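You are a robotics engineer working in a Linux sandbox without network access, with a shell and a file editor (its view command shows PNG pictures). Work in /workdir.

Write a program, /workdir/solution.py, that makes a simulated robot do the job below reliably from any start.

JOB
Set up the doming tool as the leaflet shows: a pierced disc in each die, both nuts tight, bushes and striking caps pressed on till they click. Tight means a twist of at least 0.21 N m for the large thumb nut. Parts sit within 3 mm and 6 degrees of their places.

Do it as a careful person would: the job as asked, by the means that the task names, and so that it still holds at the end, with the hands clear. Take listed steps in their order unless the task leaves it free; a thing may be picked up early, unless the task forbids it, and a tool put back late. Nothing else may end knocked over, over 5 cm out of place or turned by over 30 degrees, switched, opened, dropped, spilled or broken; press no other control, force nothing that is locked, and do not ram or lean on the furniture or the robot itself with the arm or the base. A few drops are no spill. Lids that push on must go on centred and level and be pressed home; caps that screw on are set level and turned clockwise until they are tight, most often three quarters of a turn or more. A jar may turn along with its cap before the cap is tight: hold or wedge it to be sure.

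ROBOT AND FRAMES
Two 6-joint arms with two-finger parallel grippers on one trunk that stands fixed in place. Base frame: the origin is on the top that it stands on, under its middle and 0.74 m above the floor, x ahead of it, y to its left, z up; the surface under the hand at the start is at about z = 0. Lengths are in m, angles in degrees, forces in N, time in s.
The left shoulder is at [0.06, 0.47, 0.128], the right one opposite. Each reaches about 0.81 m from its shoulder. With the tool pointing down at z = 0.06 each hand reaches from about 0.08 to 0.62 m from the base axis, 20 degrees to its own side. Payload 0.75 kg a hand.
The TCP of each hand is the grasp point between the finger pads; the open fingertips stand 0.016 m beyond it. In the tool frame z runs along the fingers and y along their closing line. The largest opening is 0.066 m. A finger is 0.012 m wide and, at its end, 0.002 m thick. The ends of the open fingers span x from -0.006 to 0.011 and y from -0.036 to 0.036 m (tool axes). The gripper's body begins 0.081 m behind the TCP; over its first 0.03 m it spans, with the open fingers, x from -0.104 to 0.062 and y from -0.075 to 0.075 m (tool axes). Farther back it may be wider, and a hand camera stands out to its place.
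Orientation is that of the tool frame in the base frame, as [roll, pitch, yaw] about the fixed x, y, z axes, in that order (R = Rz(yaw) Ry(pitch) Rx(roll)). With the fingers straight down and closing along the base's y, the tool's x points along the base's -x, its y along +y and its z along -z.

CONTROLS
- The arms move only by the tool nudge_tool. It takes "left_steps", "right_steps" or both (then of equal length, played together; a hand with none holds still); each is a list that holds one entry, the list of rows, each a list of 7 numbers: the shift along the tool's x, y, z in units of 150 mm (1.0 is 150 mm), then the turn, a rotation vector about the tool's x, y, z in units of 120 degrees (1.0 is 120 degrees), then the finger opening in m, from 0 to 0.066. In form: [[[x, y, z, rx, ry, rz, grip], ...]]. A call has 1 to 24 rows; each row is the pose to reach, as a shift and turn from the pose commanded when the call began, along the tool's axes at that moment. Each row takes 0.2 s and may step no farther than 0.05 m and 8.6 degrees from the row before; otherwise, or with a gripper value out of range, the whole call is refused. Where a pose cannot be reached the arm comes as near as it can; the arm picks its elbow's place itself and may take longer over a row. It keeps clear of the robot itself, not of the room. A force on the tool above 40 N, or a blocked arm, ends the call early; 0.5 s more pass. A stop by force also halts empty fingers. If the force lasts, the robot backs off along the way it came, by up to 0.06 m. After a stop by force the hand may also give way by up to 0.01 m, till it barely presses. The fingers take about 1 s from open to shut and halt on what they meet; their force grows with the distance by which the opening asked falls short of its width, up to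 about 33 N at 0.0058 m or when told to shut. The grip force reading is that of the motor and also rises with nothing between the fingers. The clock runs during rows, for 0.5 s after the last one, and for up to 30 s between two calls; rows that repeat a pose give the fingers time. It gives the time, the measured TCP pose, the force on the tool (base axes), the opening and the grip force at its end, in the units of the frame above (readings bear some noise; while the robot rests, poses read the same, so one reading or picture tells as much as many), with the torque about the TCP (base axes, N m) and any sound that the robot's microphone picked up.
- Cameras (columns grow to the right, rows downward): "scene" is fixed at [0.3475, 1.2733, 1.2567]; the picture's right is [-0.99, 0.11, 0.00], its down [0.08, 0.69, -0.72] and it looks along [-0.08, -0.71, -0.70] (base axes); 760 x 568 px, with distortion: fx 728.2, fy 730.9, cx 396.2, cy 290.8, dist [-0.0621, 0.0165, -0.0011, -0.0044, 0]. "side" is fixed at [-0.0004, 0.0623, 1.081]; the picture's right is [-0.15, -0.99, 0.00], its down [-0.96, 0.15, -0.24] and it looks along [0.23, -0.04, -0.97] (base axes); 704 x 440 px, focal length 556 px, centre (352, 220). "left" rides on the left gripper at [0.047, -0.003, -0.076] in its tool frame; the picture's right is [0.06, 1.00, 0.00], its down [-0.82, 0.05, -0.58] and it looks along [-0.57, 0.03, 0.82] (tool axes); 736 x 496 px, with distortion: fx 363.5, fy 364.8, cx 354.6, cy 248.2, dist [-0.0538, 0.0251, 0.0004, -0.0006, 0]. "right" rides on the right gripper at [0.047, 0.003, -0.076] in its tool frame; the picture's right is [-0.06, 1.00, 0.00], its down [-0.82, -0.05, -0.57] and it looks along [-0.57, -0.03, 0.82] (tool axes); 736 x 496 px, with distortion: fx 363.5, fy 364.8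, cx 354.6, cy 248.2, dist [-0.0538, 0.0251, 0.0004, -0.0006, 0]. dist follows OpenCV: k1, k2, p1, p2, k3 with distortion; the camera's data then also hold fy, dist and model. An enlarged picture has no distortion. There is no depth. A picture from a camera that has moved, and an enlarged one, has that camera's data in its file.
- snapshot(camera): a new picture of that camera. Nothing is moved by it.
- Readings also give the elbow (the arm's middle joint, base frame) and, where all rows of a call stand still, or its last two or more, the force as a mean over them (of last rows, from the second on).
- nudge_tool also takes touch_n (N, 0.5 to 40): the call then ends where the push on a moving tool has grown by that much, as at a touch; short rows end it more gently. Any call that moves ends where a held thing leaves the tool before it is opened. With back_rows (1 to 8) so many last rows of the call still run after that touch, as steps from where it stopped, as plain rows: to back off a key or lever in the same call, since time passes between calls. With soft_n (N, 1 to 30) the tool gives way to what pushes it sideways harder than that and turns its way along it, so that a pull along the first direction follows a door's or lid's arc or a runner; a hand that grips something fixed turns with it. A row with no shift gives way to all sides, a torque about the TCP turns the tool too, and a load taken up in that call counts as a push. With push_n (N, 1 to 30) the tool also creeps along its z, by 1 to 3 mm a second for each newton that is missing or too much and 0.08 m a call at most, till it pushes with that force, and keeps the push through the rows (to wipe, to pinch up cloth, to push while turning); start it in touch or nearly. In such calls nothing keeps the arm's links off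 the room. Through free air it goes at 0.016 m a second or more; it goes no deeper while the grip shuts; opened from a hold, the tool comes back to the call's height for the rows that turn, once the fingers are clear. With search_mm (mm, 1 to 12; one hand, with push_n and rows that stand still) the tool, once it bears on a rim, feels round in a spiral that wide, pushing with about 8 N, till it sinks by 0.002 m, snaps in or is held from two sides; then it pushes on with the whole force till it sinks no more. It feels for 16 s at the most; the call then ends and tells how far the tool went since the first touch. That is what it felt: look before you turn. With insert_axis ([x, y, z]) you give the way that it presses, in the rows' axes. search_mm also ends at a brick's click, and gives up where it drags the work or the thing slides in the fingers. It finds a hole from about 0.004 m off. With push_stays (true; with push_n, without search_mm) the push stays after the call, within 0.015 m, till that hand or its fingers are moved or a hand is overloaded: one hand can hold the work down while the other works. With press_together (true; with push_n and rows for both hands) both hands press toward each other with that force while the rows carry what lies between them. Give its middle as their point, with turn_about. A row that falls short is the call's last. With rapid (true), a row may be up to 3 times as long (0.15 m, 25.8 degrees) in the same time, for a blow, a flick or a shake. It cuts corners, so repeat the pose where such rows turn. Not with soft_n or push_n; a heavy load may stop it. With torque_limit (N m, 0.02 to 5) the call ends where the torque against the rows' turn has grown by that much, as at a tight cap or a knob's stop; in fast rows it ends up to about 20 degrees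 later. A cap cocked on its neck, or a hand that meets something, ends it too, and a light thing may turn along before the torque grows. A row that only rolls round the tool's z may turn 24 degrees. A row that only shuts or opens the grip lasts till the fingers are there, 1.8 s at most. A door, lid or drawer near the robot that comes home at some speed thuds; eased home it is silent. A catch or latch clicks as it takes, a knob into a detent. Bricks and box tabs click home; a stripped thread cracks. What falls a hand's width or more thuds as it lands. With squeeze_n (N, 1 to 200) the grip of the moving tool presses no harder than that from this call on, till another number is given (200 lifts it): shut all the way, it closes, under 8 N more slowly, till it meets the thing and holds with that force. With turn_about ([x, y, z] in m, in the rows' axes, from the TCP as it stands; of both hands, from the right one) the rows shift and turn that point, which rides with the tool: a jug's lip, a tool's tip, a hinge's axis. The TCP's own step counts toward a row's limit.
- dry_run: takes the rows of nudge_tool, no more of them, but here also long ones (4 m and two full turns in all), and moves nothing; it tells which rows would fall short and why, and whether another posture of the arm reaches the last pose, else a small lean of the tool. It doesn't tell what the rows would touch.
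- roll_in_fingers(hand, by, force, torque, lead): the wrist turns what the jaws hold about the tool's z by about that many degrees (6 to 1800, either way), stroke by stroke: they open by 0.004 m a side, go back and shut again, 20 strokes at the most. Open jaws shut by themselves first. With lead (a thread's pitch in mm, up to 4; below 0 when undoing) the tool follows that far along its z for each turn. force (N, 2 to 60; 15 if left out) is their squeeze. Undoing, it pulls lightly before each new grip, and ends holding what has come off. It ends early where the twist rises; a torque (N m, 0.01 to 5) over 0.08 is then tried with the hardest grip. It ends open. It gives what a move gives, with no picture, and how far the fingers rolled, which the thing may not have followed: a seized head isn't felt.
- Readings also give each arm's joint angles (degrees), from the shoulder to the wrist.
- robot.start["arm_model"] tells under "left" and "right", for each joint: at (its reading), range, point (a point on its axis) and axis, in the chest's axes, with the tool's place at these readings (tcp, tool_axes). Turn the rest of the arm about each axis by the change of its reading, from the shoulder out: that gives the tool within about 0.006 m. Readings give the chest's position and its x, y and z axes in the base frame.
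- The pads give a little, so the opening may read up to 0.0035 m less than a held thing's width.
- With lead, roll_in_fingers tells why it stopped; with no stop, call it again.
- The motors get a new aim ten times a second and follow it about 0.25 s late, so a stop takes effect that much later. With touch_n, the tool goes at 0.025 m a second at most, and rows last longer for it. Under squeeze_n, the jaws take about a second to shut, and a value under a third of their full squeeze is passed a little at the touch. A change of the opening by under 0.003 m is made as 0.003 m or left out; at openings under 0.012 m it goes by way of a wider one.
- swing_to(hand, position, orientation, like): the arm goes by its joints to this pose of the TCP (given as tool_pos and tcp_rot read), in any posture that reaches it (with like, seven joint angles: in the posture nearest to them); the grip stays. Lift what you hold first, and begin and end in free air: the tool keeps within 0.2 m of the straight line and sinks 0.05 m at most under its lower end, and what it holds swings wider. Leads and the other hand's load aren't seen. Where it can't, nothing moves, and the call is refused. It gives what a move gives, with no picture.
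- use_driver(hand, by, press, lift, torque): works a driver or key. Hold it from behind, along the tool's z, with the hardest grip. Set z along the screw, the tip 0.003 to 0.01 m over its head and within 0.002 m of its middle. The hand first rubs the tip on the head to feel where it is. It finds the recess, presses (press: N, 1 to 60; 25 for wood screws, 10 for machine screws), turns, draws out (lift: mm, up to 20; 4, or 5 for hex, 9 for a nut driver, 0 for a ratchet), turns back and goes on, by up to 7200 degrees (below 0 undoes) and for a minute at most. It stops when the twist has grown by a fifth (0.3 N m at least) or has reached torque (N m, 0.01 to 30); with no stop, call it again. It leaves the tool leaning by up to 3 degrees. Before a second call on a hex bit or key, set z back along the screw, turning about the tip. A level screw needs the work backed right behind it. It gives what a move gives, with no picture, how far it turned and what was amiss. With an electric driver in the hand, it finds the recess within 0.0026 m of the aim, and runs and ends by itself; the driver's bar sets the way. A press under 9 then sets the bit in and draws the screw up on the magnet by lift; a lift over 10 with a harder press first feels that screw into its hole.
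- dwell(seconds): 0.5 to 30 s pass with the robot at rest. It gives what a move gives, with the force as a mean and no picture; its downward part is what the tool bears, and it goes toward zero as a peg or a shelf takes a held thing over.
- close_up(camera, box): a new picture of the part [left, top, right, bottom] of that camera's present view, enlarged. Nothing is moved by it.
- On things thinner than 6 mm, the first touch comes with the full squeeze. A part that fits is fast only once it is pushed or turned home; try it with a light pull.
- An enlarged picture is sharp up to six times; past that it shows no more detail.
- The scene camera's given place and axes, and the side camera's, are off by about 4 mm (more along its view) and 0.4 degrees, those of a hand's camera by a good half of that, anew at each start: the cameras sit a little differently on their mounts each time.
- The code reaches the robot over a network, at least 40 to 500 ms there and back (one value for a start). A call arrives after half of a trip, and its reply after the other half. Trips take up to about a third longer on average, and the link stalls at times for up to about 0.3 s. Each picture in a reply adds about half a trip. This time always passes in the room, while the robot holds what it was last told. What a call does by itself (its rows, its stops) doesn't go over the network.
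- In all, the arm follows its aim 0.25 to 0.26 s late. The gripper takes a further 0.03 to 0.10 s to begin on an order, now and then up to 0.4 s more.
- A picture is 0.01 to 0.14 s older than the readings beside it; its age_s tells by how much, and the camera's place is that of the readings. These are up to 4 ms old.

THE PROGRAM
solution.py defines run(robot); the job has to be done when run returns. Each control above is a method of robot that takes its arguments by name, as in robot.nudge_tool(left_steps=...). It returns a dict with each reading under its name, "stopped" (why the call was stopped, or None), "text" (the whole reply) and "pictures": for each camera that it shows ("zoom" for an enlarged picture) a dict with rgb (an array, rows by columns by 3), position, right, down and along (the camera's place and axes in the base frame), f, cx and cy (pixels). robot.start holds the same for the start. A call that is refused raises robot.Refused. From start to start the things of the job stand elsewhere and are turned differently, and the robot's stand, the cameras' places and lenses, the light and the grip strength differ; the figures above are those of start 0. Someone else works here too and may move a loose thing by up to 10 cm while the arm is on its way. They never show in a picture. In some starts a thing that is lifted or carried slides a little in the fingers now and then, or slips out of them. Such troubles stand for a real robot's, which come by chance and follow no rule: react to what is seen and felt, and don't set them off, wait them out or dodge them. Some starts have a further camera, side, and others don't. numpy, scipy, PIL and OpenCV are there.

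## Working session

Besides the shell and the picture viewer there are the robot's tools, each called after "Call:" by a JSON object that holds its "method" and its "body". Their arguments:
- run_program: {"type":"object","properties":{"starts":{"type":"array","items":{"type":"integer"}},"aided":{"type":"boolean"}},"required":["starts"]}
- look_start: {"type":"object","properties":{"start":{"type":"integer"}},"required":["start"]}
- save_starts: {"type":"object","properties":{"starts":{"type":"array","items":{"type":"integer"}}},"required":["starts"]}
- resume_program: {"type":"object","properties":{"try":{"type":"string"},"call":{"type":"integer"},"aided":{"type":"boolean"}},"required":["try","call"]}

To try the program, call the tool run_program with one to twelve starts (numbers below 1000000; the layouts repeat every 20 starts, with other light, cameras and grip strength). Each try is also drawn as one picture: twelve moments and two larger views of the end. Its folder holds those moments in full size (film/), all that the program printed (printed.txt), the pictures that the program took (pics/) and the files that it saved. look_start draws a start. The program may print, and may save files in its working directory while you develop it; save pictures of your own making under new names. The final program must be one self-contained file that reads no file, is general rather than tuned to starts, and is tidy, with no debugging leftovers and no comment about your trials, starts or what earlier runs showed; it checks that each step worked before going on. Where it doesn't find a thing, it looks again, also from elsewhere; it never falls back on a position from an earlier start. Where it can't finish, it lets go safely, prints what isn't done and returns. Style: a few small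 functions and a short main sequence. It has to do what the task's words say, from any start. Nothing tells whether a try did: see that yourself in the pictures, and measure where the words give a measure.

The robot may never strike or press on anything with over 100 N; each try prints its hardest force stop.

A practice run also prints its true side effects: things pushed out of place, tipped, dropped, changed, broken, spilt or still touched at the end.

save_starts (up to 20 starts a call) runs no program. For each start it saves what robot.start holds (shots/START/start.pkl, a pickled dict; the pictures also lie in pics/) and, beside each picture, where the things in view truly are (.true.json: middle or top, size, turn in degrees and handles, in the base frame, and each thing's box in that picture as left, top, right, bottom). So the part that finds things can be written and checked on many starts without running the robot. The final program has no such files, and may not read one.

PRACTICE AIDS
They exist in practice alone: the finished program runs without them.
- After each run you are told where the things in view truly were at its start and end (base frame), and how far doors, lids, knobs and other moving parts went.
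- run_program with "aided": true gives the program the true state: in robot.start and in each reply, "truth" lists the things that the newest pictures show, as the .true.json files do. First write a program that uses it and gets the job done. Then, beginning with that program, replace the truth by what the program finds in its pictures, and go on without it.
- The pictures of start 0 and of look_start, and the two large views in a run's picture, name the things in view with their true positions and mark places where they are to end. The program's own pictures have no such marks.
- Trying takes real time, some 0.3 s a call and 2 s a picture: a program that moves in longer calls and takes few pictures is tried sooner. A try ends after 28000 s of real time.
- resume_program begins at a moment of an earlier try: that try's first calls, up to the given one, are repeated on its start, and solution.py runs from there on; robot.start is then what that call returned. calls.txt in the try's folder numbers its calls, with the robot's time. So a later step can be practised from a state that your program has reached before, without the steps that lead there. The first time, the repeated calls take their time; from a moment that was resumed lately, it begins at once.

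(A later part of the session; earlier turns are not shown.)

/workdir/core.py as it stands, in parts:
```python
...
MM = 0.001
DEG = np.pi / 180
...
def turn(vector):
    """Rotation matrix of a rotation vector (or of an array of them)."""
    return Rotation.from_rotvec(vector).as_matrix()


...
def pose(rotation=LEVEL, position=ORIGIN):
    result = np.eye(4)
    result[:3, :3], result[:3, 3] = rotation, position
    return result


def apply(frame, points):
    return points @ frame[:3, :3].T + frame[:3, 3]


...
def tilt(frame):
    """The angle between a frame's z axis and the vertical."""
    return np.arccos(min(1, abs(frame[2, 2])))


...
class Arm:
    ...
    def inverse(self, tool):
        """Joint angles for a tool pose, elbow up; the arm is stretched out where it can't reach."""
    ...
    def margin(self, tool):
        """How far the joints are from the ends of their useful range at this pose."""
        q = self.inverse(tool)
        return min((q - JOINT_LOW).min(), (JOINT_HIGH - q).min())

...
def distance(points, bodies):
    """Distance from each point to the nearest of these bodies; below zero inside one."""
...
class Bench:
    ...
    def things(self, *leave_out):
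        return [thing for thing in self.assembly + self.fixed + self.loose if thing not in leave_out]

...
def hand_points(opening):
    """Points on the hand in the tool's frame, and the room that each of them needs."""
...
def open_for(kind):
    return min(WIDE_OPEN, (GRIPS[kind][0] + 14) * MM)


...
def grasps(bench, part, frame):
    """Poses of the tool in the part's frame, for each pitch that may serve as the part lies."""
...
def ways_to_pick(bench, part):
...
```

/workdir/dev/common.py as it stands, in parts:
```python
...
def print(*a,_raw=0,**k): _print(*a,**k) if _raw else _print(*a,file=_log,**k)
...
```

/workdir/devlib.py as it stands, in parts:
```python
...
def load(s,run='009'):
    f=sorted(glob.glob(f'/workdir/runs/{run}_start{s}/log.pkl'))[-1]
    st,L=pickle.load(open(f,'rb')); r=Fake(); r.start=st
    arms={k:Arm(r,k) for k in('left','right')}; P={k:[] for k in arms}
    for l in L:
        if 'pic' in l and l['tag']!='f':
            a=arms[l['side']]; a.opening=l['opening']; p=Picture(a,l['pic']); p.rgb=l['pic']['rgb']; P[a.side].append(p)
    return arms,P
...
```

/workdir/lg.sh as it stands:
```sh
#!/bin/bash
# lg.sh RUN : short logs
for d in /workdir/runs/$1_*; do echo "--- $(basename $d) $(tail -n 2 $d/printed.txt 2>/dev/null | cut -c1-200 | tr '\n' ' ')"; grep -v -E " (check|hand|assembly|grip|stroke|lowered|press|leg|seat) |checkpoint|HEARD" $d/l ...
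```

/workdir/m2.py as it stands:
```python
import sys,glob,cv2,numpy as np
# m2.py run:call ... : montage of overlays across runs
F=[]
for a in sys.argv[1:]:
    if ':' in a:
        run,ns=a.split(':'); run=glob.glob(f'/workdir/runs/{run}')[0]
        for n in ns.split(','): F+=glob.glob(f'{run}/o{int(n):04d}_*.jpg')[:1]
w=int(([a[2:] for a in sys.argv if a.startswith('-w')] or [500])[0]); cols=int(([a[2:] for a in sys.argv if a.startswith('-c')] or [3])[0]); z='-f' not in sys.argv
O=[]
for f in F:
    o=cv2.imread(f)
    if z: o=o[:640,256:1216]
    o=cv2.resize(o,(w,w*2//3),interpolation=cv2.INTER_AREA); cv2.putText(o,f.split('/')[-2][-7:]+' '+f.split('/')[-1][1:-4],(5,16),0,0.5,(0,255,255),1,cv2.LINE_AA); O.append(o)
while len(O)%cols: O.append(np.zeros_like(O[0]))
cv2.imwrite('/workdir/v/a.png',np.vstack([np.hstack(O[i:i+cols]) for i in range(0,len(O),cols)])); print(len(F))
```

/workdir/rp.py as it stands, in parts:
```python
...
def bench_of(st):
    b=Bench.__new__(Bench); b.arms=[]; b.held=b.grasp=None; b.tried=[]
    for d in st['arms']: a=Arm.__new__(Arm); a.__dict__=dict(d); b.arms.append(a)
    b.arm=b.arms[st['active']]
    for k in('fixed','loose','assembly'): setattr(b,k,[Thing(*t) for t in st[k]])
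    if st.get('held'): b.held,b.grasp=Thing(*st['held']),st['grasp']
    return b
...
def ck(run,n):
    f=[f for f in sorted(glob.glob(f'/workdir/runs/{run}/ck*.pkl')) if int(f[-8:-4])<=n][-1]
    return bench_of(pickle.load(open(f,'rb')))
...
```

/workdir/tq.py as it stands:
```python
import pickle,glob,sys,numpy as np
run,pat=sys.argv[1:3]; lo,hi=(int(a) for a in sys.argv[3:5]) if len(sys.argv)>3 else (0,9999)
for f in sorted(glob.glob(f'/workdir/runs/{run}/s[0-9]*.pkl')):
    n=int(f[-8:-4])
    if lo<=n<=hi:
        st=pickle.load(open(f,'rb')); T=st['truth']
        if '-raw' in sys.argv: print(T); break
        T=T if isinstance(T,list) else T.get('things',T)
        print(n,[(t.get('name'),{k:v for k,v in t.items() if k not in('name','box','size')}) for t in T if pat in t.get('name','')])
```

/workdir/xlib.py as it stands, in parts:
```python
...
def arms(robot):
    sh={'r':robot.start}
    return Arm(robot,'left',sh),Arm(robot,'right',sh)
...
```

```bash
cd /workdir && echo '{}' > dev/resume.json && (python3 tp.py 0 1 2 3 4 5 6 7 8 9 > /tmp/a.txt 2>&1 & python3 tp.py 10 11 12 13 14 15 16 17 18 19 > /tmp/b.txt 2>&1; wait); cat /tmp/a.txt /tmp/b.txt | python3 -c "
import sys,re
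for l in sys.stdin:
    p=l.split('|'); print(p[0],[x.strip() for x in p[1:] if 'NONE' in x or '>' in x or '_' in x or max(map(float,re.findall(r'\(([\d.]+)\)',x) or [0]))>4])"
```

```text
0  ['pun r0/0(0.0) r5/90(11.1)_ r42/50(6.6)']
1  ['sle l0/0(2.5)> r0/0(0.0) l50/40(5.7)', 'was r30/30(4.3) l0/0(0.0)']
2  []
3  ['sle r0/0(0.0) l40/50(4.8)', 'cap r27/0(2.1) NONE 12s']
4  ['was r10/10(0.8) l30/30(4.4)', 'pun r0/0(0.0) r43/50(5.8)']
5  []
6  ['sle l10/10(0.2) l40/50(7.7)', 'was l0/0(0.2) r30/30(4.3)', 'nut l10/10(0.2) l0/0(2.5)> r0/0(0.0)']
7  ['sle l30/30(2.1) l19/50(5.5)', 'was l30/30(4.3) l0/0(0.0)', 'pun r0/0(0.0) r41/50(5.7)']
8  ['pun r0/0(0.0) r10/80(10.0)_ l43/50(6.6)']
9  ['sle l0/0(0.0) l40/50(7.0)']
10  []
11  ['sle r10/10(0.2) r41/50(4.9)', 'was r30/30(4.4) l0/0(0.0)', 'pun r0/0(0.0) r42/50(5.7)']
12  ['sle r20/20(1.0) r22/40(4.5)']
13  ['die r20/20(0.9) l0/0(2.5)> r0/0(0.0)', 'sle r0/0(0.0) l0/0(2.5)> r0/0(0.0)', 'was r10/10(0.8) l0/0(6.5)> r0/0(0.0)']
14  ['pun r0/0(0.0) r40/50(4.9)']
15  ['sle l20/20(0.9) l40/50(6.5)']
16  ['was r30/30(4.3) l0/0(0.1)', 'pun r0/0(0.0) r40/50(4.8)']
17  ['was l10/10(0.2) l30/30(4.7)']
18  []
19  ['sle l20/20(1.0) l50/40(6.9)']
```

```bash
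cd /workdir && cat > t1.py <<'E'
from rp import *
b=ck('032_start3',757); b=bench_of(pickle.load(open('runs/032_start3/s0760.pkl','rb')))
st=pickle.load(open('runs/032_start3/ck0733.pkl','rb')); b=bench_of(st)
part=[p for p in b.loose if p.kind=='cap'][0]; print(part.frame.round(3))
for w in ways_to_pick(b,part): print(w.arm.side,round(w.cost,2),round(tilt(w.tool)/DEG),round(tilt(inv(w.frame)@w.tool)/DEG),np.round(w.arm.inverse(w.tool)/DEG))
arm=b.arms[1]; points,room=hand_points(open_for('cap'))
for grasp in grasps(b,part,part.frame):
    R=[]
    for s in range(0,360,15):
        tool=part.frame@pose(turn(s*DEG*Z))@grasp
        if tool[2,2]<-np.cos(58*DEG) and abs(tool[2,1])<.45 and arm.margin(tool)>0:
            c=apply(tool,points); R.append((round(((distance(c,b.surroundings)-room).min())/MM),round((np.minimum(distance(c,[x for t in b.things(part) for x in t.solid]),c[:,2]+MM)-room).min()/MM,1),s,round(tilt(tool)/DEG)))
    print(round(np.arctan2(grasp[0,2],-grasp[2,2])/DEG),sorted(R,reverse=True)[:4])
E
python3 t1.py
```

```text
[[ 0.9  -0.01 -0.43  0.18]
 [ 0.01  1.   -0.   -0.34]
 [ 0.43 -0.    0.9   0.01]
 [ 0.    0.    0.    1.  ]]
right 0.28 8 30 [ 50. -14. 148.  -3.  54.  38.]
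right 0.42 17 40 [ 45.  -7. 143.   3.  60.  30.]
right 0.6 13 20 [ 62. -16. 151. -15.  51.  44.]
right 0.62 17 40 [  46.   -8.  144.    3.   61. -149.]
right 0.67 24 50 [ 32.  -3. 142.  14.  63.  23.]
right 0.81 15 30 [  58.  -11.  147.   -8.   58. -144.]
right 1.21 24 50 [  33.   -5.  143.   14.   64. -156.]
right 1.29 18 20 [  68.  -15.  151.  -19.   55. -142.]
right 1.33 34 60 [ 29.   4. 137.  16.  70.  18.]
right 2.38 34 60 [  29.    3.  138.   17.   71. -161.]
right 2.52 22 10 [  77.  -20.  157.  -29.   51. -142.]
right 3.89 44 70 [  27.   10.  134.   18.   78. -165.]
right 3.96 25 10 [ 79. -17. 155. -32.  52.  28.]
right 6.78 56 80 [  34.   21.  125.   12.   89. -164.]
right 10.74 44 70 [ 26.  12. 133.  18.  77.  15.]
-80 [(32, np.float64(-24.6), 15, 56), (27, np.float64(-19.3), 0, 54), (22, np.float64(-24.4), 345, 55)]
-70 [(45, np.float64(-19.1), 45, 54), (38, np.float64(-6.6), 30, 49), (32, np.float64(-3.7), 15, 46), (27, np.float64(-1.6), 0, 44)]
-60 [(45, np.float64(1.6), 45, 44), (43, np.float64(-8.5), 60, 51), (38, np.float64(4.0), 30, 39), (36, np.float64(-25.7), 75, 57)]
-50 [(45, np.float64(1.8), 45, 36), (43, np.float64(-4.1), 60, 42), (38, np.float64(4.3), 30, 30), (36, np.float64(-8.5), 75, 48)]
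-40 [(40, np.float64(2.2), 45, 28), (39, np.float64(-0.1), 60, 34), (35, np.float64(-11.6), 75, 40), (33, np.float64(4.7), 30, 22)]
-30 [(24, np.float64(2.7), 45, 21), (21, np.float64(0.6), 60, 27), (20, np.float64(5.4), 30, 15), (20, np.float64(-3.0), 75, 33)]
-20 [(7, np.float64(5.8), 30, 13), (7, np.float64(3.5), 45, 18), (7, np.float64(-0.2), 75, 28), (6, np.float64(1.3), 60, 23)]
-10 [(0, np.float64(0.4), 75, 25), (-4, np.float64(1.6), 60, 22), (-7, np.float64(5.1), 30, 18), (-7, np.float64(3.0), 45, 20)]
0 [(-9, np.float64(0.2), 75, 26), (-14, np.float64(0.2), 255, 26), (-15, np.float64(0.9), 60, 26), (-17, np.float64(0.8), 240, 26)]
10 [(4, np.float64(1.5), 240, 22), (-2, np.float64(0.5), 255, 25), (-3, np.float64(2.9), 225, 20), (-10, np.float64(5.1), 210, 18)]
20 [(17, np.float64(1.3), 240, 23), (13, np.float64(3.5), 225, 18), (11, np.float64(-0.2), 255, 28), (1, np.float64(5.8), 210, 13)]
30 [(30, np.float64(0.7), 240, 27), (26, np.float64(2.8), 225, 21), (24, np.float64(-0.7), 255, 33), (14, np.float64(5.4), 210, 15)]
40 [(43, np.float64(0.3), 240, 34), (39, np.float64(2.3), 225, 28), (35, np.float64(-1.0), 255, 40), (27, np.float64(4.8), 210, 22)]
50 [(45, np.float64(1.9), 225, 36), (43, np.float64(0.1), 240, 42), (38, np.float64(4.4), 210, 30), (36, np.float64(-1.1), 255, 48)]
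60 [(44, np.float64(1.8), 225, 44), (43, np.float64(0.0), 240, 51), (38, np.float64(4.2), 210, 39), (36, np.float64(-4.1), 255, 57)]
70 [(44, np.float64(1.8), 225, 54), (38, np.float64(2.9), 210, 49), (32, np.float64(2.1), 195, 46), (27, np.float64(2.6), 180, 44)]
80 [(32, np.float64(0.3), 195, 56)]
```

Call:
{"method": "run_program", "body": {"starts": [3,4,6,7,8,9,10,11], "aided": true}}

```text
start 3: the program ran to its end; ended at 1313 s after 849 calls; force stops 0; side effects: none; picture: runs/035_start3/film.png
truly, at the start (base frame, m): die bolster middle [0.239, -0.123, 0.046], turned -161.0 degrees; guide plate middle [0.295, -0.505, 0.026], turned 0.0 degrees; cup die middle [0.379, 0.201, 0.024], turned -10.0 degrees; pierced disc middle [0.297, 0.206, 0.024], turned -90.0 degrees; post sleeve middle [0.336, -0.016, 0.011], turned -179.0 degrees; thick washer middle [0.232, 0.215, 0.021], turned -90.0 degrees; doming punch middle [0.383, -0.335, 0.044], turned -90.0 degrees; cup die middle [0.381, 0.111, 0.024], turned 150.0 degrees; pierced disc middle [0.297, 0.131, 0.024], turned -90.0 degrees; post sleeve middle [0.179, 0.025, 0.03], turned 170.0 degrees; thick washer middle [0.233, 0.1, 0.021], turned -90.0 degrees; doming punch middle [0.383, -0.42, 0.044], turned -90.0 degrees; large thumb nut middle [0.19, 0.175, 0.017], turned -90.0 degrees; guide bush middle [0.25, -0.291, 0.018], turned 51.0 degrees; striking cap middle [0.164, -0.345, 0.017], turned -147.0 degrees; large thumb nut middle [0.185, 0.132, 0.017], turned 95.0 degrees
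truly, at the end (base frame, m): die bolster middle [0.239, -0.124, 0.046], turned -161.0 degrees; guide plate middle [0.238, -0.124, 0.065], turned 19.0 degrees; cup die middle [0.272, -0.111, 0.033], turned -20.0 degrees; post sleeve middle [0.146, -0.155, 0.039], turned -3.0 degrees; thick washer middle [0.146, -0.156, 0.072], turned -100.0 degrees; doming punch middle [0.272, -0.112, 0.082], turned -86.0 degrees; cup die middle [0.204, -0.136, 0.033], turned 80.0 degrees; pierced disc middle [0.204, -0.136, 0.046], turned -116.0 degrees; post sleeve middle [0.331, -0.092, 0.039], turned 142.0 degrees; thick washer middle [0.331, -0.092, 0.072], turned -114.0 degrees; doming punch middle [0.204, -0.135, 0.082], turned -86.0 degrees; large thumb nut middle [0.146, -0.155, 0.081], turned 76.0 degrees; guide bush middle [0.204, -0.136, 0.071], turned 29.0 degrees; striking cap middle [0.204, -0.136, 0.118], turned -87.0 degrees; large thumb nut middle [0.331, -0.092, 0.081], turned 45.0 degrees; guide bush middle [0.272, -0.112, 0.071], turned 44.0 degrees

start 4: the program ran to its end; ended at 1367 s after 793 calls; force stops 2, the hardest at 40 N; side effects: none; picture: runs/035_start4/film.png
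truly, at the start (base frame, m): die bolster middle [0.282, -0.135, 0.046], turned -166.0 degrees; guide plate middle [0.345, -0.505, 0.026], turned 0.0 degrees; cup die middle [0.434, 0.207, 0.024], turned 88.0 degrees; pierced disc middle [0.349, 0.204, 0.024], turned -93.0 degrees; post sleeve middle [0.356, 0.043, 0.03], turned -161.0 degrees; thick washer middle [0.285, 0.218, 0.021], turned -93.0 degrees; doming punch middle [0.44, -0.242, 0.018], turned -1.0 degrees; cup die middle [0.422, 0.073, 0.024], turned -93.0 degrees; pierced disc middle [0.345, 0.129, 0.024], turned -93.0 degrees; post sleeve middle [0.22, 0.115, 0.03], turned -104.0 degrees; thick washer middle [0.278, 0.103, 0.021], turned -93.0 degrees; doming punch middle [0.408, -0.385, 0.044], turned 175.0 degrees; large thumb nut middle [0.271, 0.171, 0.017], turned 80.0 degrees; guide bush middle [0.327, -0.314, 0.02], turned -144.0 degrees; striking cap middle [0.26, -0.335, 0.019], turned -90.0 degrees; large thumb nut middle [0.224, 0.041, 0.017], turned -23.0 degrees
truly, at the end (base frame, m): die bolster middle [0.282, -0.136, 0.046], turned -166.0 degrees; guide plate middle [0.282, -0.135, 0.065], turned 14.0 degrees; cup die middle [0.247, -0.144, 0.033], turned 57.0 degrees; pierced disc middle [0.317, -0.127, 0.046], turned 76.0 degrees; post sleeve middle [0.377, -0.112, 0.039], turned 154.0 degrees; thick washer middle [0.186, -0.159, 0.072], turned 101.0 degrees; doming punch middle [0.246, -0.145, 0.082], turned -109.0 degrees; cup die middle [0.317, -0.127, 0.033], turned -95.0 degrees; pierced disc middle [0.247, -0.144, 0.046], turned -125.0 degrees; post sleeve middle [0.186, -0.159, 0.039], turned -120.0 degrees; thick washer middle [0.377, -0.112, 0.072], turned 99.0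 degrees; doming punch middle [0.317, -0.127, 0.082], turned -126.0 degrees; large thumb nut middle [0.187, -0.159, 0.081], turned -155.0 degrees; guide bush middle [0.317, -0.127, 0.071], turned -114.0 degrees; striking cap middle [0.246, -0.145, 0.12], turned -61.0 degrees; large thumb nut middle [0.377, -0.112, 0.081], turned -78.0 degrees

start 6: the program ran to its end; ended at 1620 s after 876 calls; force stops 0; side effects: none; picture: runs/035_start6/film.png
truly, at the start (base frame, m): die bolster middle [0.293, -0.103, 0.046], turned 154.0 degrees; guide plate middle [0.324, -0.444, 0.026], turned -3.0 degrees; cup die middle [0.427, 0.264, 0.024], turned 10.0 degrees; pierced disc middle [0.35, 0.255, 0.024], turned -90.0 degrees; post sleeve middle [0.211, 0.04, 0.011], turned -179.0 degrees; thick washer middle [0.285, 0.265, 0.021], turned -90.0 degrees; doming punch middle [0.422, -0.279, 0.044], turned -93.0 degrees; cup die middle [0.43, 0.128, 0.024], turned -90.0 degrees; pierced disc middle [0.35, 0.18, 0.024], turned -90.0 degrees; post sleeve middle [0.222, 0.174, 0.03], turned -148.0 degrees; thick washer middle [0.285, 0.15, 0.021], turned -90.0 degrees; doming punch middle [0.417, -0.364, 0.044], turned -93.0 degrees; large thumb nut middle [0.272, 0.194, 0.017], turned -113.0 degrees; guide bush middle [0.343, -0.266, 0.02], turned -44.0 degrees; striking cap middle [0.24, -0.25, 0.019], turned 73.0 degrees; large thumb nut middle [0.307, 0.089, 0.017], turned -101.0 degrees
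truly, at the end (base frame, m): die bolster middle [0.293, -0.103, 0.046], turned 154.0 degrees; guide plate middle [0.293, -0.103, 0.065], turned -27.0 degrees; cup die middle [0.261, -0.087, 0.033], turned 14.0 degrees; pierced disc middle [0.325, -0.119, 0.046], turned -103.0 degrees; post sleeve middle [0.38, -0.146, 0.039], turned -159.0 degrees; thick washer middle [0.205, -0.06, 0.072], turned -88.0 degrees; doming punch middle [0.261, -0.086, 0.082], turned -75.0 degrees; cup die middle [0.325, -0.118, 0.033], turned -101.0 degrees; pierced disc middle [0.261, -0.087, 0.046], turned -118.0 degrees; post sleeve middle [0.206, -0.06, 0.039], turned -174.0 degrees; thick washer middle [0.381, -0.145, 0.072], turned 98.0 degrees; doming punch middle [0.325, -0.119, 0.082], turned -82.0 degrees; large thumb nut middle [0.381, -0.146, 0.081], turned -179.0 degrees; guide bush middle [0.261, -0.087, 0.071], turned -40.0 degrees; striking cap middle [0.325, -0.119, 0.118], turned 84.0 degrees; large thumb nut middle [0.205, -0.059, 0.081], turned 163.0 degrees

start 7: the program ran to its end; ended at 1317 s after 740 calls; force stops 2, the hardest at 40 N; side effects: none; picture: runs/035_start7/film.png
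truly, at the start (base frame, m): die bolster middle [0.288, -0.039, 0.046], turned -91.0 degrees; guide plate middle [0.345, -0.405, 0.026], turned 0.0 degrees; cup die middle [0.423, 0.322, 0.024], turned -141.0 degrees; pierced disc middle [0.35, 0.305, 0.024], turned -90.0 degrees; post sleeve middle [0.224, 0.223, 0.03], turned -153.0 degrees; thick washer middle [0.285, 0.315, 0.021], turned -90.0 degrees; doming punch middle [0.425, -0.134, 0.018], turned 3.0 degrees; cup die middle [0.435, 0.143, 0.024], turned 56.0 degrees; pierced disc middle [0.35, 0.23, 0.024], turned -90.0 degrees; post sleeve middle [0.298, 0.099, 0.02], turned -36.0 degrees; thick washer middle [0.285, 0.2, 0.021], turned -90.0 degrees; doming punch middle [0.433, -0.32, 0.044], turned -90.0 degrees; large thumb nut middle [0.243, 0.275, 0.017], turned -90.0 degrees; guide bush middle [0.348, -0.217, 0.02], turned 77.0 degrees; striking cap middle [0.263, -0.205, 0.019], turned 167.0 degrees; large thumb nut middle [0.228, 0.327, 0.017], turned 58.0 degrees
truly, at the end (base frame, m): die bolster middle [0.287, -0.039, 0.046], turned -91.0 degrees; guide plate middle [0.287, -0.039, 0.065], turned 89.0 degrees; cup die middle [0.288, -0.003, 0.033], turned -157.0 degrees; pierced disc middle [0.286, -0.076, 0.046], turned -120.0 degrees; post sleeve middle [0.29, 0.058, 0.039], turned -153.0 degrees; thick washer middle [0.29, 0.059, 0.072], turned -116.0 degrees; doming punch middle [0.286, -0.075, 0.082], turned -24.0 degrees; cup die middle [0.286, -0.076, 0.033], turned 55.0 degrees; pierced disc middle [0.288, -0.004, 0.046], turned -107.0 degrees; post sleeve middle [0.285, -0.137, 0.039], turned -172.0 degrees; thick washer middle [0.285, -0.138, 0.072], turned -76.0 degrees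; doming punch middle [0.288, -0.004, 0.082], turned -92.0 degrees; large thumb nut middle [0.285, -0.137, 0.081], turned -171.0 degrees; guide bush middle [0.286, -0.075, 0.071], turned 91.0 degrees; striking cap middle [0.286, -0.076, 0.118], turned 165.0 degrees; large thumb nut middle [0.29, 0.059, 0.081], turned 58.0 degrees

start 8: the program ran to its end; ended at 1145 s after 730 calls; force stops 0; side effects: none; picture: runs/035_start8/film.png
truly, at the start (base frame, m): die bolster middle [0.322, -0.038, 0.046], turned -13.0 degrees; guide plate middle [0.345, -0.405, 0.026], turned 0.0 degrees; cup die middle [0.437, 0.258, 0.024], turned -40.0 degrees; pierced disc middle [0.35, 0.305, 0.024], turned -90.0 degrees; post sleeve middle [0.289, 0.124, 0.03], turned 135.0 degrees; thick washer middle [0.285, 0.315, 0.021], turned -90.0 degrees; doming punch middle [0.432, -0.143, 0.018], turned -177.0 degrees; cup die middle [0.43, 0.178, 0.024], turned -90.0 degrees; pierced disc middle [0.35, 0.23, 0.024], turned -90.0 degrees; post sleeve middle [0.278, 0.275, 0.03], turned -109.0 degrees; thick washer middle [0.285, 0.2, 0.021], turned -90.0 degrees; doming punch middle [0.433, -0.32, 0.044], turned -90.0 degrees; large thumb nut middle [0.224, 0.147, 0.017], turned -52.0 degrees; guide bush middle [0.345, -0.185, 0.016], turned -93.0 degrees; striking cap middle [0.246, -0.242, 0.019], turned -25.0 degrees; large thumb nut middle [0.372, 0.108, 0.009], turned 15.0 degrees
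truly, at the end (base frame, m): die bolster middle [0.322, -0.041, 0.046], turned -15.0 degrees; guide plate middle [0.321, -0.041, 0.065], turned -15.0 degrees; cup die middle [0.357, -0.05, 0.033], turned -39.0 degrees; pierced disc middle [0.357, -0.05, 0.046], turned 136.0 degrees; post sleeve middle [0.226, -0.015, 0.039], turned 136.0 degrees; thick washer middle [0.227, -0.015, 0.072], turned -131.0 degrees; doming punch middle [0.356, -0.05, 0.082], turned -83.0 degrees; cup die middle [0.287, -0.031, 0.033], turned -89.0 degrees; pierced disc middle [0.287, -0.031, 0.046], turned 74.0 degrees; post sleeve middle [0.416, -0.066, 0.039], turned -62.0 degrees; thick washer middle [0.416, -0.065, 0.072], turned 60.0 degrees; doming punch middle [0.287, -0.032, 0.082], turned -89.0 degrees; large thumb nut middle [0.227, -0.016, 0.081], turned -92.0 degrees; guide bush middle [0.356, -0.05, 0.071], turned -153.0 degrees; striking cap middle [0.287, -0.032, 0.118], turned -9.0 degrees; large thumb nut middle [0.416, -0.066, 0.081], turned 27.0 degrees

start 9: the program ran to its end; ended at 3612 s after 1727 calls; force stops 0; side effects: none; picture: runs/035_start9/film.png
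truly, at the start (base frame, m): die bolster middle [0.24, 0.047, 0.046], turned 34.0 degrees; guide plate middle [0.274, -0.305, 0.026], turned -7.0 degrees; cup die middle [0.38, 0.382, 0.024], turned -90.0 degrees; pierced disc middle [0.3, 0.405, 0.024], turned -90.0 degrees; post sleeve middle [0.149, 0.203, 0.011], turned -43.0 degrees; thick washer middle [0.235, 0.415, 0.021], turned -90.0 degrees; doming punch middle [0.381, -0.146, 0.044], turned -97.0 degrees; cup die middle [0.38, 0.278, 0.024], turned -90.0 degrees; pierced disc middle [0.3, 0.33, 0.024], turned -90.0 degrees; post sleeve middle [0.382, 0.204, 0.021], turned 37.0 degrees; thick washer middle [0.235, 0.3, 0.021], turned -90.0 degrees; doming punch middle [0.371, -0.231, 0.044], turned -97.0 degrees; large thumb nut middle [0.204, 0.351, 0.017], turned 143.0 degrees; guide bush middle [0.303, -0.107, 0.02], turned 2.0 degrees; striking cap middle [0.198, -0.117, 0.019], turned 94.0 degrees; large thumb nut middle [0.281, 0.277, 0.017], turned -91.0 degrees
truly, at the end (base frame, m): die bolster middle [0.24, 0.047, 0.046], turned 34.0 degrees; guide plate middle [0.24, 0.047, 0.065], turned 34.0 degrees; cup die middle [0.209, 0.026, 0.033], turned -130.0 degrees; pierced disc middle [0.21, 0.026, 0.046], turned 170.0 degrees; post sleeve middle [0.158, -0.008, 0.039], turned 42.0 degrees; thick washer middle [0.156, 0.012, 0.072], turned -174.0 degrees; doming punch middle [0.381, -0.146, 0.044], turned -97.0 degrees; cup die middle [0.27, 0.067, 0.033], turned -130.0 degrees; pierced disc middle [0.27, 0.067, 0.046], turned 171.0 degrees; post sleeve middle [0.321, 0.101, 0.039], turned 81.0 degrees; thick washer middle [0.321, 0.102, 0.072], turned -102.0 degrees; doming punch middle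 [0.371, -0.231, 0.044], turned -97.0 degrees; large thumb nut middle [0.204, 0.351, 0.017], turned 144.0 degrees; guide bush middle [0.303, -0.107, 0.02], turned 2.0 degrees; striking cap middle [0.198, -0.117, 0.019], turned 94.0 degrees; large thumb nut middle [0.281, 0.277, 0.017], turned -91.0 degrees

start 10: the program ran to its end; ended at 1238 s after 718 calls; force stops 0; side effects: none; picture: runs/035_start10/film.png
truly, at the start (base frame, m): die bolster middle [0.3, -0.14, 0.046], turned -90.0 degrees; guide plate middle [0.345, -0.505, 0.026], turned 0.0 degrees; cup die middle [0.433, 0.154, 0.024], turned 94.0 degrees; pierced disc middle [0.35, 0.205, 0.024], turned -90.0 degrees; post sleeve middle [0.287, 0.143, 0.03], turned -177.0 degrees; thick washer middle [0.285, 0.215, 0.021], turned -90.0 degrees; doming punch middle [0.433, -0.335, 0.044], turned -90.0 degrees; cup die middle [0.421, 0.038, 0.024], turned 153.0 degrees; pierced disc middle [0.35, 0.13, 0.024], turned -90.0 degrees; post sleeve middle [0.262, 0.029, 0.03], turned 156.0 degrees; thick washer middle [0.285, 0.1, 0.021], turned -90.0 degrees; doming punch middle [0.433, -0.42, 0.044], turned -90.0 degrees; large thumb nut middle [0.224, 0.201, 0.017], turned -5.0 degrees; guide bush middle [0.312, -0.349, 0.02], turned -13.0 degrees; striking cap middle [0.221, -0.286, 0.015], turned -150.0 degrees; large thumb nut middle [0.243, 0.08, 0.017], turned -90.0 degrees
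truly, at the end (base frame, m): die bolster middle [0.298, -0.141, 0.046], turned -91.0 degrees; guide plate middle [0.299, -0.14, 0.065], turned 89.0 degrees; cup die middle [0.297, -0.176, 0.033], turned 47.0 degrees; pierced disc middle [0.297, -0.177, 0.046], turned -76.0 degrees; post sleeve middle [0.297, -0.239, 0.039], turned -160.0 degrees; thick washer middle [0.3, -0.042, 0.072], turned -108.0 degrees; doming punch middle [0.299, -0.104, 0.082], turned -91.0 degrees; cup die middle [0.299, -0.104, 0.033], turned 122.0 degrees; pierced disc middle [0.299, -0.104, 0.046], turned -106.0 degrees; post sleeve middle [0.3, -0.042, 0.039], turned 141.0 degrees; thick washer middle [0.297, -0.239, 0.072], turned -117.0 degrees; doming punch middle [0.298, -0.176, 0.082], turned -106.0 degrees; large thumb nut middle [0.297, -0.239, 0.081], turned -73.0 degrees; guide bush middle [0.298, -0.176, 0.071], turned 2.0 degrees; striking cap middle [0.298, -0.176, 0.12], turned -180.0 degrees; large thumb nut middle [0.3, -0.043, 0.081], turned -161.0 degrees

start 11: the program ran to its end; ended at 1589 s after 775 calls; force stops 0; side effects: none; picture: runs/035_start11/film.png
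truly, at the start (base frame, m): die bolster middle [0.27, -0.089, 0.046], turned -100.0 degrees; guide plate middle [0.345, -0.455, 0.026], turned 0.0 degrees; cup die middle [0.425, 0.283, 0.024], turned 52.0 degrees; pierced disc middle [0.35, 0.255, 0.024], turned -90.0 degrees; post sleeve middle [0.41, 0.043, 0.011], turned 173.0 degrees; thick washer middle [0.285, 0.265, 0.021], turned -90.0 degrees; doming punch middle [0.443, -0.191, 0.018], turned 0.0 degrees; cup die middle [0.43, 0.128, 0.024], turned -90.0 degrees; pierced disc middle [0.35, 0.18, 0.024], turned -90.0 degrees; post sleeve middle [0.288, 0.071, 0.03], turned -115.0 degrees; thick washer middle [0.285, 0.15, 0.021], turned -90.0 degrees; doming punch middle [0.433, -0.37, 0.044], turned -90.0 degrees; large thumb nut middle [0.235, 0.248, 0.017], turned -59.0 degrees; guide bush middle [0.345, -0.285, 0.02], turned -90.0 degrees; striking cap middle [0.239, -0.307, 0.019], turned 62.0 degrees; large thumb nut middle [0.243, 0.13, 0.017], turned -90.0 degrees
truly, at the end (base frame, m): die bolster middle [0.27, -0.089, 0.046], turned -100.0 degrees; guide plate middle [0.27, -0.088, 0.065], turned 80.0 degrees; cup die middle [0.264, -0.124, 0.033], turned 42.0 degrees; pierced disc middle [0.264, -0.123, 0.046], turned -101.0 degrees; post sleeve middle [0.253, -0.185, 0.039], turned -104.0 degrees; thick washer middle [0.287, 0.008, 0.072], turned -123.0 degrees; doming punch middle [0.263, -0.123, 0.082], turned 116.0 degrees; cup die middle [0.276, -0.053, 0.033], turned 19.0 degrees; pierced disc middle [0.277, -0.053, 0.046], turned 94.0 degrees; post sleeve middle [0.287, 0.008, 0.039], turned -126.0 degrees; thick washer middle [0.252, -0.185, 0.072], turned -73.0 degrees;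 doming punch middle [0.277, -0.053, 0.082], turned -85.0 degrees; large thumb nut middle [0.252, -0.185, 0.081], turned 47.0 degrees; guide bush middle [0.264, -0.124, 0.071], turned -56.0 degrees; striking cap middle [0.263, -0.123, 0.118], turned 97.0 degrees; large thumb nut middle [0.287, 0.008, 0.081], turned 177.0 degrees
```

```bash
cd /workdir && ./lg.sh 035 150
```

```text
--- 035_start10 
  34   64s l  found
washer: something is in the fingers' way
 276  481s l  found
DONE
snaps 4 lowerings 20 stagings 2 slid 2
--- 035_start11 
  34   73s l  found
disc: it isn't where it should be
 123  281s l  found
punch: it can't be set down as it is held
punch: it isn't where it should be
 680 1403s l  found
DONE
snaps 4 lowerings 20 stagings 1 slid 5
--- 035_start3 
  34   60s l  found
sleeve: it doesn't go in
 342  536s r  found
DONE
snaps 4 lowerings 27 stagings 0 slid 4
--- 035_start4 
  34   63s l  found
   STOP 45 nudge_tool stopped in row 5 (right hand): the force on the tool passed its limit  [0.4073, 0.0648, 0.0917] [-11.1, -15.7, -7.5] [56.0, 56.6
   STOP 47 nudge_tool stopped in row 3 (right hand): the force on the tool passed its limit  [0.409, 0.06, 0.0853] [-12.2, -16.5, -8.2] [55.7, 55.9, 0
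   STOP 214 nudge_tool stopped in row 5 (right hand): the held thing left the tool; the comma [0.3503, -0.5054, 0.0645] [1.9, -0.7, 1.2] [-8.0, -3.3, 
plate: stopped in row 5 (right hand): the held thing left the tool; the commanded pose is now the measured one
 231  402s r  found
punch: it isn't where it should be
 685 1198s l  found
DONE
snaps 4 lowerings 20 stagings 2 slid 4
--- 035_start6 
  34   67s l  found
disc: it isn't where it should be
 124  259s r  found
disc: it isn't where it should be
 145  310s r  found
disc: it isn't where it should be
 166  364s r  found
disc: it isn't where it should be
 187  415s r  found
disc: no part was found that the fingers can take
 206  455s l  found
   STOP 772 nudge_tool stopped in row 4 (right hand): the held thing left the tool; the comma [0.4116, -0.364, 0.192] [0.5, 0.2, 0.6] [18.5, 0.0, 0.0,
punch: stopped in row 4 (right hand): the held thing left the tool; the commanded pose is now the measured one
 789 1485s r  found
DONE
snaps 4 lowerings 21 stagings 2 slid 5
--- 035_start7 
  35   69s l  found
punch: something is in the fingers' way
 599 1097s r  found
   STOP 611 nudge_tool stopped in row 4 (left hand): the force on the tool passed its limit a [0.4186, -0.1082, 0.0758] [1.4, -1.5, -1.1] [52.0, 55.1,
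   STOP 613 nudge_tool stopped in row 4 (left hand): the force on the tool passed its limit a [0.4235, -0.1026, 0.0743] [2.6, -2.4, -1.0] [51.4, 54.8,
DONE
snaps 4 lowerings 21 stagings 0 slid 2
--- 035_start8 
  35   60s l  found
DONE
snaps 4 lowerings 21 stagings 1 slid 3
--- 035_start9 
  35   62s l  found
washer: it doesn't sit in its seat
 314  517s r  found MISSING ['washer']
 336  567s l  found MISSING ['washer']
 349  595s l  found MISSING ['washer']
 364  629s r  found MISSING ['washer']
 380  662s l  found MISSING ['washer']
 396  698s r  found MISSING ['washer']
 412  733s l  found MISSING ['washer']
 427  768s r  found MISSING ['washer']
washer: no part was found that the fingers can take
 443  799s r  found MISSING ['washer']
 465  848s l  found MISSING ['washer']
 478  878s l  found MISSING ['washer']
 493  913s r  found MISSING ['washer']
 509  947s l  found MISSING ['washer']
 525  982s r  found MISSING ['washer']
 541 1015s l  found MISSING ['washer']
 556 1048s r  found
washer: it isn't where it should be
 577 1092s l  found MISSING ['washer']
 596 1135s l  found MISSING ['washer']
 609 1164s l  found MISSING ['washer']
 624 1198s r  found MISSING ['washer']
 640 1232s l  found MISSING ['washer']
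 656 1268s r  found MISSING ['washer']
 672 1301s l  found MISSING ['washer']
 687 1334s r  found
washer: it isn't where it should be
 708 1380s l  found MISSING ['washer']
 727 1423s l  found MISSING ['washer']
 740 1453s l  found MISSING ['washer']
 755 1487s r  found MISSING ['washer']
 771 1521s l  found MISSING ['washer']
 787 1557s r  found MISSING ['washer']
 803 1590s l  found MISSING ['washer']
 818 1624s r  found MISSING ['washer']
washer: no part was found that the fingers can take
 834 1654s r  found MISSING ['washer']
 856 1703s l  found MISSING ['washer']
 869 1733s l  found MISSING ['washer']
 884 1767s r  found MISSING ['washer']
 900 1801s l  found MISSING ['washer']
 916 1837s r  found MISSING ['washer']
 932 1871s l  found MISSING ['washer']
 947 1904s r  found MISSING ['washer']
washer: no part was found that the fingers can take
 963 1935s r  found MISSING ['washer']
 985 1984s l  found MISSING ['washer']
 998 2013s l  found MISSING ['washer']
1013 2048s r  found MISSING ['washer']
1029 2082s l  found MISSING ['washer']
1045 2118s r  found MISSING ['washer']
1061 2152s l  found MISSING ['washer']
1076 2186s r  found MISSING ['washer']
washer: no part was found that the fingers can take
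1092 2217s r  found MISSING ['washer']
1114 2264s l  found MISSING ['washer']
1127 2294s l  found MISSING ['washer']
1142 2327s r  found MISSING ['washer']
1158 2361s l  found MISSING ['washer']
1174 2398s r  found MISSING ['washer']
1190 2432s l  found MISSING ['washer']
1205 2467s r  found MISSING ['washer']
washer: no part was found that the fingers can take
1221 2498s r  found MISSING ['washer']
1243 2547s l  found MISSING ['washer']
1256 2576s l  found MISSING ['washer']
1271 2610s r  found MISSING ['washer']
1287 2645s l  found MISSING ['washer']
1303 2679s r  found MISSING ['washer']
1319 2714s l  found MISSING ['washer']
1334 2748s r  found
washer: it isn't where it should be
1355 2794s l  found MISSING ['washer']
1374 2837s l  found MISSING ['washer']
1387 2865s l  found MISSING ['washer']
1402 2900s r  found MISSING ['washer']
1418 2934s l  found MISSING ['washer']
1434 2969s r  found MISSING ['washer']
1450 3004s l  found MISSING ['washer']
1465 3037s r  found
washer: no part was found that the fingers can take
1481 3068s r  found MISSING ['washer']
1503 3115s l  found MISSING ['washer']
1516 3145s l  found MISSING ['washer']
1531 3180s r  found MISSING ['washer']
1547 3213s l  found MISSING ['washer']
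1563 3247s r  found MISSING ['washer']
1579 3280s l  found MISSING ['washer']
1594 3314s r  found
washer: it isn't where it should be
1615 3360s l  found MISSING ['washer']
1634 3402s l  found MISSING ['washer']
1647 3432s l  found MISSING ['washer']
1662 3466s r  found MISSING ['washer']
1678 3501s l  found MISSING ['washer']
1694 3536s r  found MISSING ['washer']
1710 3568s l  found MISSING ['washer']
1725 3601s r  found MISSING ['washer']
washer: no part was found that the fingers can take
GAVE UP gave up on a washer
snaps 0 lowerings 11 stagings 1 slid 2
```

```bash
cd /workdir && for s in 3 4 6 7 8 10 11; do echo "== $s"; grep -E "HEARD|cap seat|press|lowered|leg cap" runs/035_start$s/log.txt | awk '/leg cap/{f=1} f' | grep -v "leg cap" | awk '/press/{p=$0;next} {if(p)print p; p=""; print} END{if(p)print p}' | cut -c1-130; done
```

```text
== 3
 803 1252s r  lowered  [-0.2 -0.4 8.1]4 [0.0 0.0 3.7]4 [0.2 0.1 -0.5]4 36.2
 807 1256s r cap seat [0.3 -0.2 -0.0][0.5 -1.3 -0.0] 1.27
 814 1265s r  press  [1.5 1.4 3.8]17 12.3
   HEARD 815 snap
 815 1266s r  press  [1.4 0.8 3.1]20 12.3
 834 1293s r  lowered  [1.0 1.0 5.0]3 [0.4 -0.5 1.0]3 [-0.0 -0.7 -0.9]3 36.2
 838 1296s r cap seat [-0.3 -0.2 0.3][0.0 0.2 -0.0] 1.18
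 845 1306s r  press  [1.2 2.1 4.0]16 12.3
   HEARD 846 snap
 846 1307s r  press  [1.1 1.4 2.7]20 12.5
== 4
 751 1310s r  lowered  [0.4 0.6 5.5]3 [1.2 0.1 2.6]4 [0.1 0.5 -0.5]3 36.7
 755 1314s r cap seat [0.1 0.5 0.4][0.5 -0.8 -0.0] 1.25
 762 1324s r  press  [0.8 1.1 4.2]16 11.9
   HEARD 763 snap
 763 1325s r  press  [0.6 -0.0 3.2]17 11.9
 779 1348s r  lowered  [0.0 0.1 7.9]4 [0.1 0.1 3.4]2 [-0.1 -0.6 -0.8]5 36.4
   HEARD 781 snap
 783 1352s r cap seat [-0.5 -0.1 -0.3][-0.2 -1.2 0.0] 1.20
 790 1361s r  press  [0.5 2.4 4.4]14 12.3
== 6
 827 1548s r  lowered  [0.7 0.2 6.7]3 [0.3 -0.1 3.4]4 [-0.1 -0.7 -0.7]3 36.3
 831 1552s r cap seat [0.1 -0.4 0.0][0.1 -1.1 -0.0] 1.24
 841 1566s r  press  [0.6 0.2 3.5]17 12.5
   HEARD 842 snap
 842 1568s r  press  [0.8 0.3 3.0]19 12.5
 859 1594s r  lowered  [-0.2 -0.5 6.8]1 [0.6 0.3 3.8]4 [0.9 0.6 0.6]4 [1.0 0.4 -1.2]4 36.6
 863 1598s r cap seat [0.5 0.0 -0.2][0.3 -1.5 -0.0] 1.20
 872 1611s r  press  [0.7 0.4 3.9]16 12.5
   HEARD 873 snap
 873 1613s r  press  [0.7 0.1 2.8]20 12.5
== 7
 691 1244s r  lowered  [-0.6 -0.5 6.8]-4 [0.4 1.9 6.8]2 [0.4 2.0 3.6]3 [0.3 1.5 2.2]2 [0.5 1.8 2.1]3 [0.6 1.9 -1.9]10 36.6
 695 1249s r cap seat [0.3 0.9 -0.3][0.9 -1.5 -0.0] 1.21
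 707 1266s r  press  [0.1 -0.4 4.0]16 11.8
   HEARD 708 snap
 708 1267s r  press  [-0.1 -0.1 3.5]20 11.8
 724 1293s r  lowered  [-0.2 -0.3 7.2]3 [0.3 -0.6 3.1]3 [0.5 -0.3 -0.8]5 37.0
 728 1298s r cap seat [0.2 0.1 -0.3][0.4 -1.3 0.0] 1.22
 736 1309s r  press  [0.5 -0.1 4.4]13 11.8
   HEARD 737 snap
 737 1310s r  press  [0.3 -0.4 3.4]18 11.8
== 8
 678 1078s r  lowered  [0.2 -0.1 8.7]3 [-0.6 0.4 5.1]4 [0.2 -0.1 1.6]4 [0.2 0.0 -0.5]4 36.7
 682 1082s r cap seat [0.2 -0.1 0.5][-0.3 -1.1 -0.0] 1.23
 692 1093s r  press  [0.2 0.4 4.2]16 11.8
   HEARD 693 snap
 693 1094s r  press  [-1.1 0.5 3.4]18 11.8
 710 1118s r  lowered  [-0.2 -0.0 5.8]3 [-0.3 -0.4 1.7]2 [-0.0 -0.4 -0.8]4 36.9
 714 1123s r cap seat [-0.2 0.1 -0.1][-0.1 -1.3 -0.0] 1.21
 726 1137s r  press  [-0.9 -1.6 4.7]12 11.8
   HEARD 727 snap
 727 1138s r  press  [-1.0 -0.7 3.7]17 11.8
== 10
 679 1184s r  lowered  [-0.1 -0.2 8.3]1 [0.5 0.4 5.3]4 [0.2 -0.2 2.4]4 [0.5 -0.0 -0.7]5 36.4
   HEARD 681 snap
 683 1188s r cap seat [0.2 0.4 0.7][1.3 -0.9 0.0] 1.19
 689 1196s r  press  [-0.1 1.3 4.7]14 12.4
 705 1219s r  lowered  [0.5 0.2 8.2]3 [-0.1 0.2 2.8]3 [-0.2 0.9 -0.4]6 37.1
   HEARD 707 snap
 709 1223s r cap seat [0.9 1.0 0.4][0.5 -0.1 -0.0] 1.22
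 715 1232s r  press  [0.6 0.7 4.6]16 12.1
== 11
 730 1514s r  lowered  [0.7 -0.2 7.4]3 [0.1 -0.2 1.6]3 [0.2 -0.3 -0.6]8 36.2
   HEARD 732 snap
 734 1519s r cap seat [0.5 0.3 1.0][1.3 -0.5 0.0] 1.20
 743 1533s r  press  [0.2 2.1 3.8]13 12.4
 759 1562s r  lowered  [0.6 -0.2 7.4]3 [-0.3 0.7 3.6]4 [-0.5 0.2 -0.8]4 36.2
 763 1567s r cap seat [0.2 0.8 0.2][0.6 -0.6 0.0] 1.17
 771 1580s r  press  [1.0 0.7 3.0]14 12.2
   HEARD 772 snap
 772 1581s r  press  [1.0 0.6 2.2]19 12.4
```

```bash
cd /workdir && awk '$1>=250 && $1<=314' runs/035_start9/log.txt | cut -c1-230; python3 tq.py 035_start9 washer 278 300 | cut -c1-260; python3 m2.py 035_start9:$(grep -E "washer (hand|seat)" runs/035_start9/log.txt | awk '$1>275 && $1<=300{print $1}' | uniq | paste -sd,) -c3 -w500
```

```text
 250  416s l washer check [0.1 -0.0 0.7][-0.6 -0.4 0.0] 1.05
 253  421s l washer grip open 23.2 [1.7 -1.8 12.9]
 257  426s l washer hand [-1.7 0.0 0.1][-0.0 0.3 -0.0] 0.91 1.03 
 257  426s l bolster assembly [0.8 0.6 -0.6][-0.0 -0.0 0.0] 0.60
 259  428s l washer hand [0.1 -0.0 0.0][-0.0 0.1 0.0] 0.88 0.97 
 259  428s l bolster assembly [-0.2 -0.0 0.1][-0.0 -0.0 -0.1] 0.57
 264  435s l  lowered  [0.4 0.0 21.1]3 [-0.1 0.1 17.2]4 [0.0 0.0 12.4]4 [-0.2 0.5 -0.0]7 23.2
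 268  439s l bolster assembly [0.2 0.1 -0.1][-0.0 -0.0 -0.1] 0.59
 268  439s l washer seat [0.0 0.2 0.6][0.6 0.6 0.0] 1.04
 268  439s l  leg washer [230.0 416.6 21.5] lean 0 tool 0 pitch 0 cost 0.0 
 271  444s l washer check [-0.3 -0.1 0.9][0.0 -0.5 0.0] 1.03
 275  450s l washer grip open 23.5 [3.1 -1.5 12.1]
 279  457s l washer hand [-3.2 -0.1 6.4][-0.1 -2.6 -0.0] 0.62 0.97 SLID
 279  457s l bolster assembly [-0.2 0.3 0.0][-0.0 -0.0 0.0] 0.59
 281  458s l washer hand [-0.3 0.4 -0.0][0.0 -0.0 0.0] 0.97 0.99 
 281  458s l bolster assembly [0.2 -0.1 0.1][-0.0 -0.0 0.0] 0.60
 286  466s l  lowered  [0.5 -0.1 19.8]3 [-0.6 1.3 14.7]1 [-0.5 0.6 12.8]5 [-0.2 -0.9 3.1]7 [-0.5 1.2 -2.4]2 19.7
 290  470s l bolster assembly [-0.0 0.0 0.1][-0.0 -0.0 0.1] 0.61
 290  470s l washer seat [-3.8 -3.3 -0.1][-0.1 0.1 -0.0] 0.27
 296  482s l bolster assembly [0.0 0.1 0.0][0.0 -0.0 -0.1] 0.66
 296  482s l washer seat [-3.4 -3.3 -0.1][0.1 0.2 -0.0] 0.32
 296  482s l washer seat [-0.8 2.4 2.7][-25.2 24.5 -0.1] 0.40
 314  517s r bolster assembly [-0.3 -0.5 -0.4][-0.0 -0.0 0.2] 0.72
 314  517s r  found bus[308,-232,21]1.36 bus[304,-105,21]1.32 cap[198,-116,17]1.40 cap[188,-176,18]1.35 nut[278,280,16]1.28 nut[200,353,15]1.23 pun[374,-228,47]1.45 pun[383,-143,47]1.41 MISSING ['washer']
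279 [('thick washer', {'centre': [0.159, -0.009, 0.108], 'yaw': -161.0, 'tilt': 1, 'foot_top_z': [0.106, 0.11]}), ('thick washer', {'centre': [0.321, 0.102, 0.072], 'yaw': -102.0, 'tilt': 0, 'foot_top_z': [0.07, 0.074]})]
281 [('thick washer', {'centre': [0.159, -0.006, 0.106], 'yaw': -161.0, 'tilt': 3, 'foot_top_z': [0.103, 0.109]}), ('thick washer', {'centre': [0.321, 0.102, 0.072], 'yaw': -102.0, 'tilt': 0, 'foot_top_z': [0.07, 0.074]})]
290 [('thick washer', {'centre': [0.156, 0.012, 0.072], 'yaw': -174.0, 'tilt': 180, 'foot_top_z': [0.07, 0.074]}), ('thick washer', {'centre': [0.321, 0.102, 0.072], 'yaw': -102.0, 'tilt': 0, 'foot_top_z': [0.07, 0.074]})]
293 [('thick washer', {'centre': [0.156, 0.012, 0.072], 'yaw': -174.0, 'tilt': 180, 'foot_top_z': [0.07, 0.074]}), ('thick washer', {'centre': [0.321, 0.102, 0.072], 'yaw': -102.0, 'tilt': 0, 'foot_top_z': [0.07, 0.074]})]
296 [('thick washer', {'centre': [0.156, 0.012, 0.072], 'yaw': -174.0, 'tilt': 180, 'foot_top_z': [0.07, 0.074]}), ('thick washer', {'centre': [0.321, 0.102, 0.072], 'yaw': -102.0, 'tilt': 0, 'foot_top_z': [0.07, 0.074]})]
4
```

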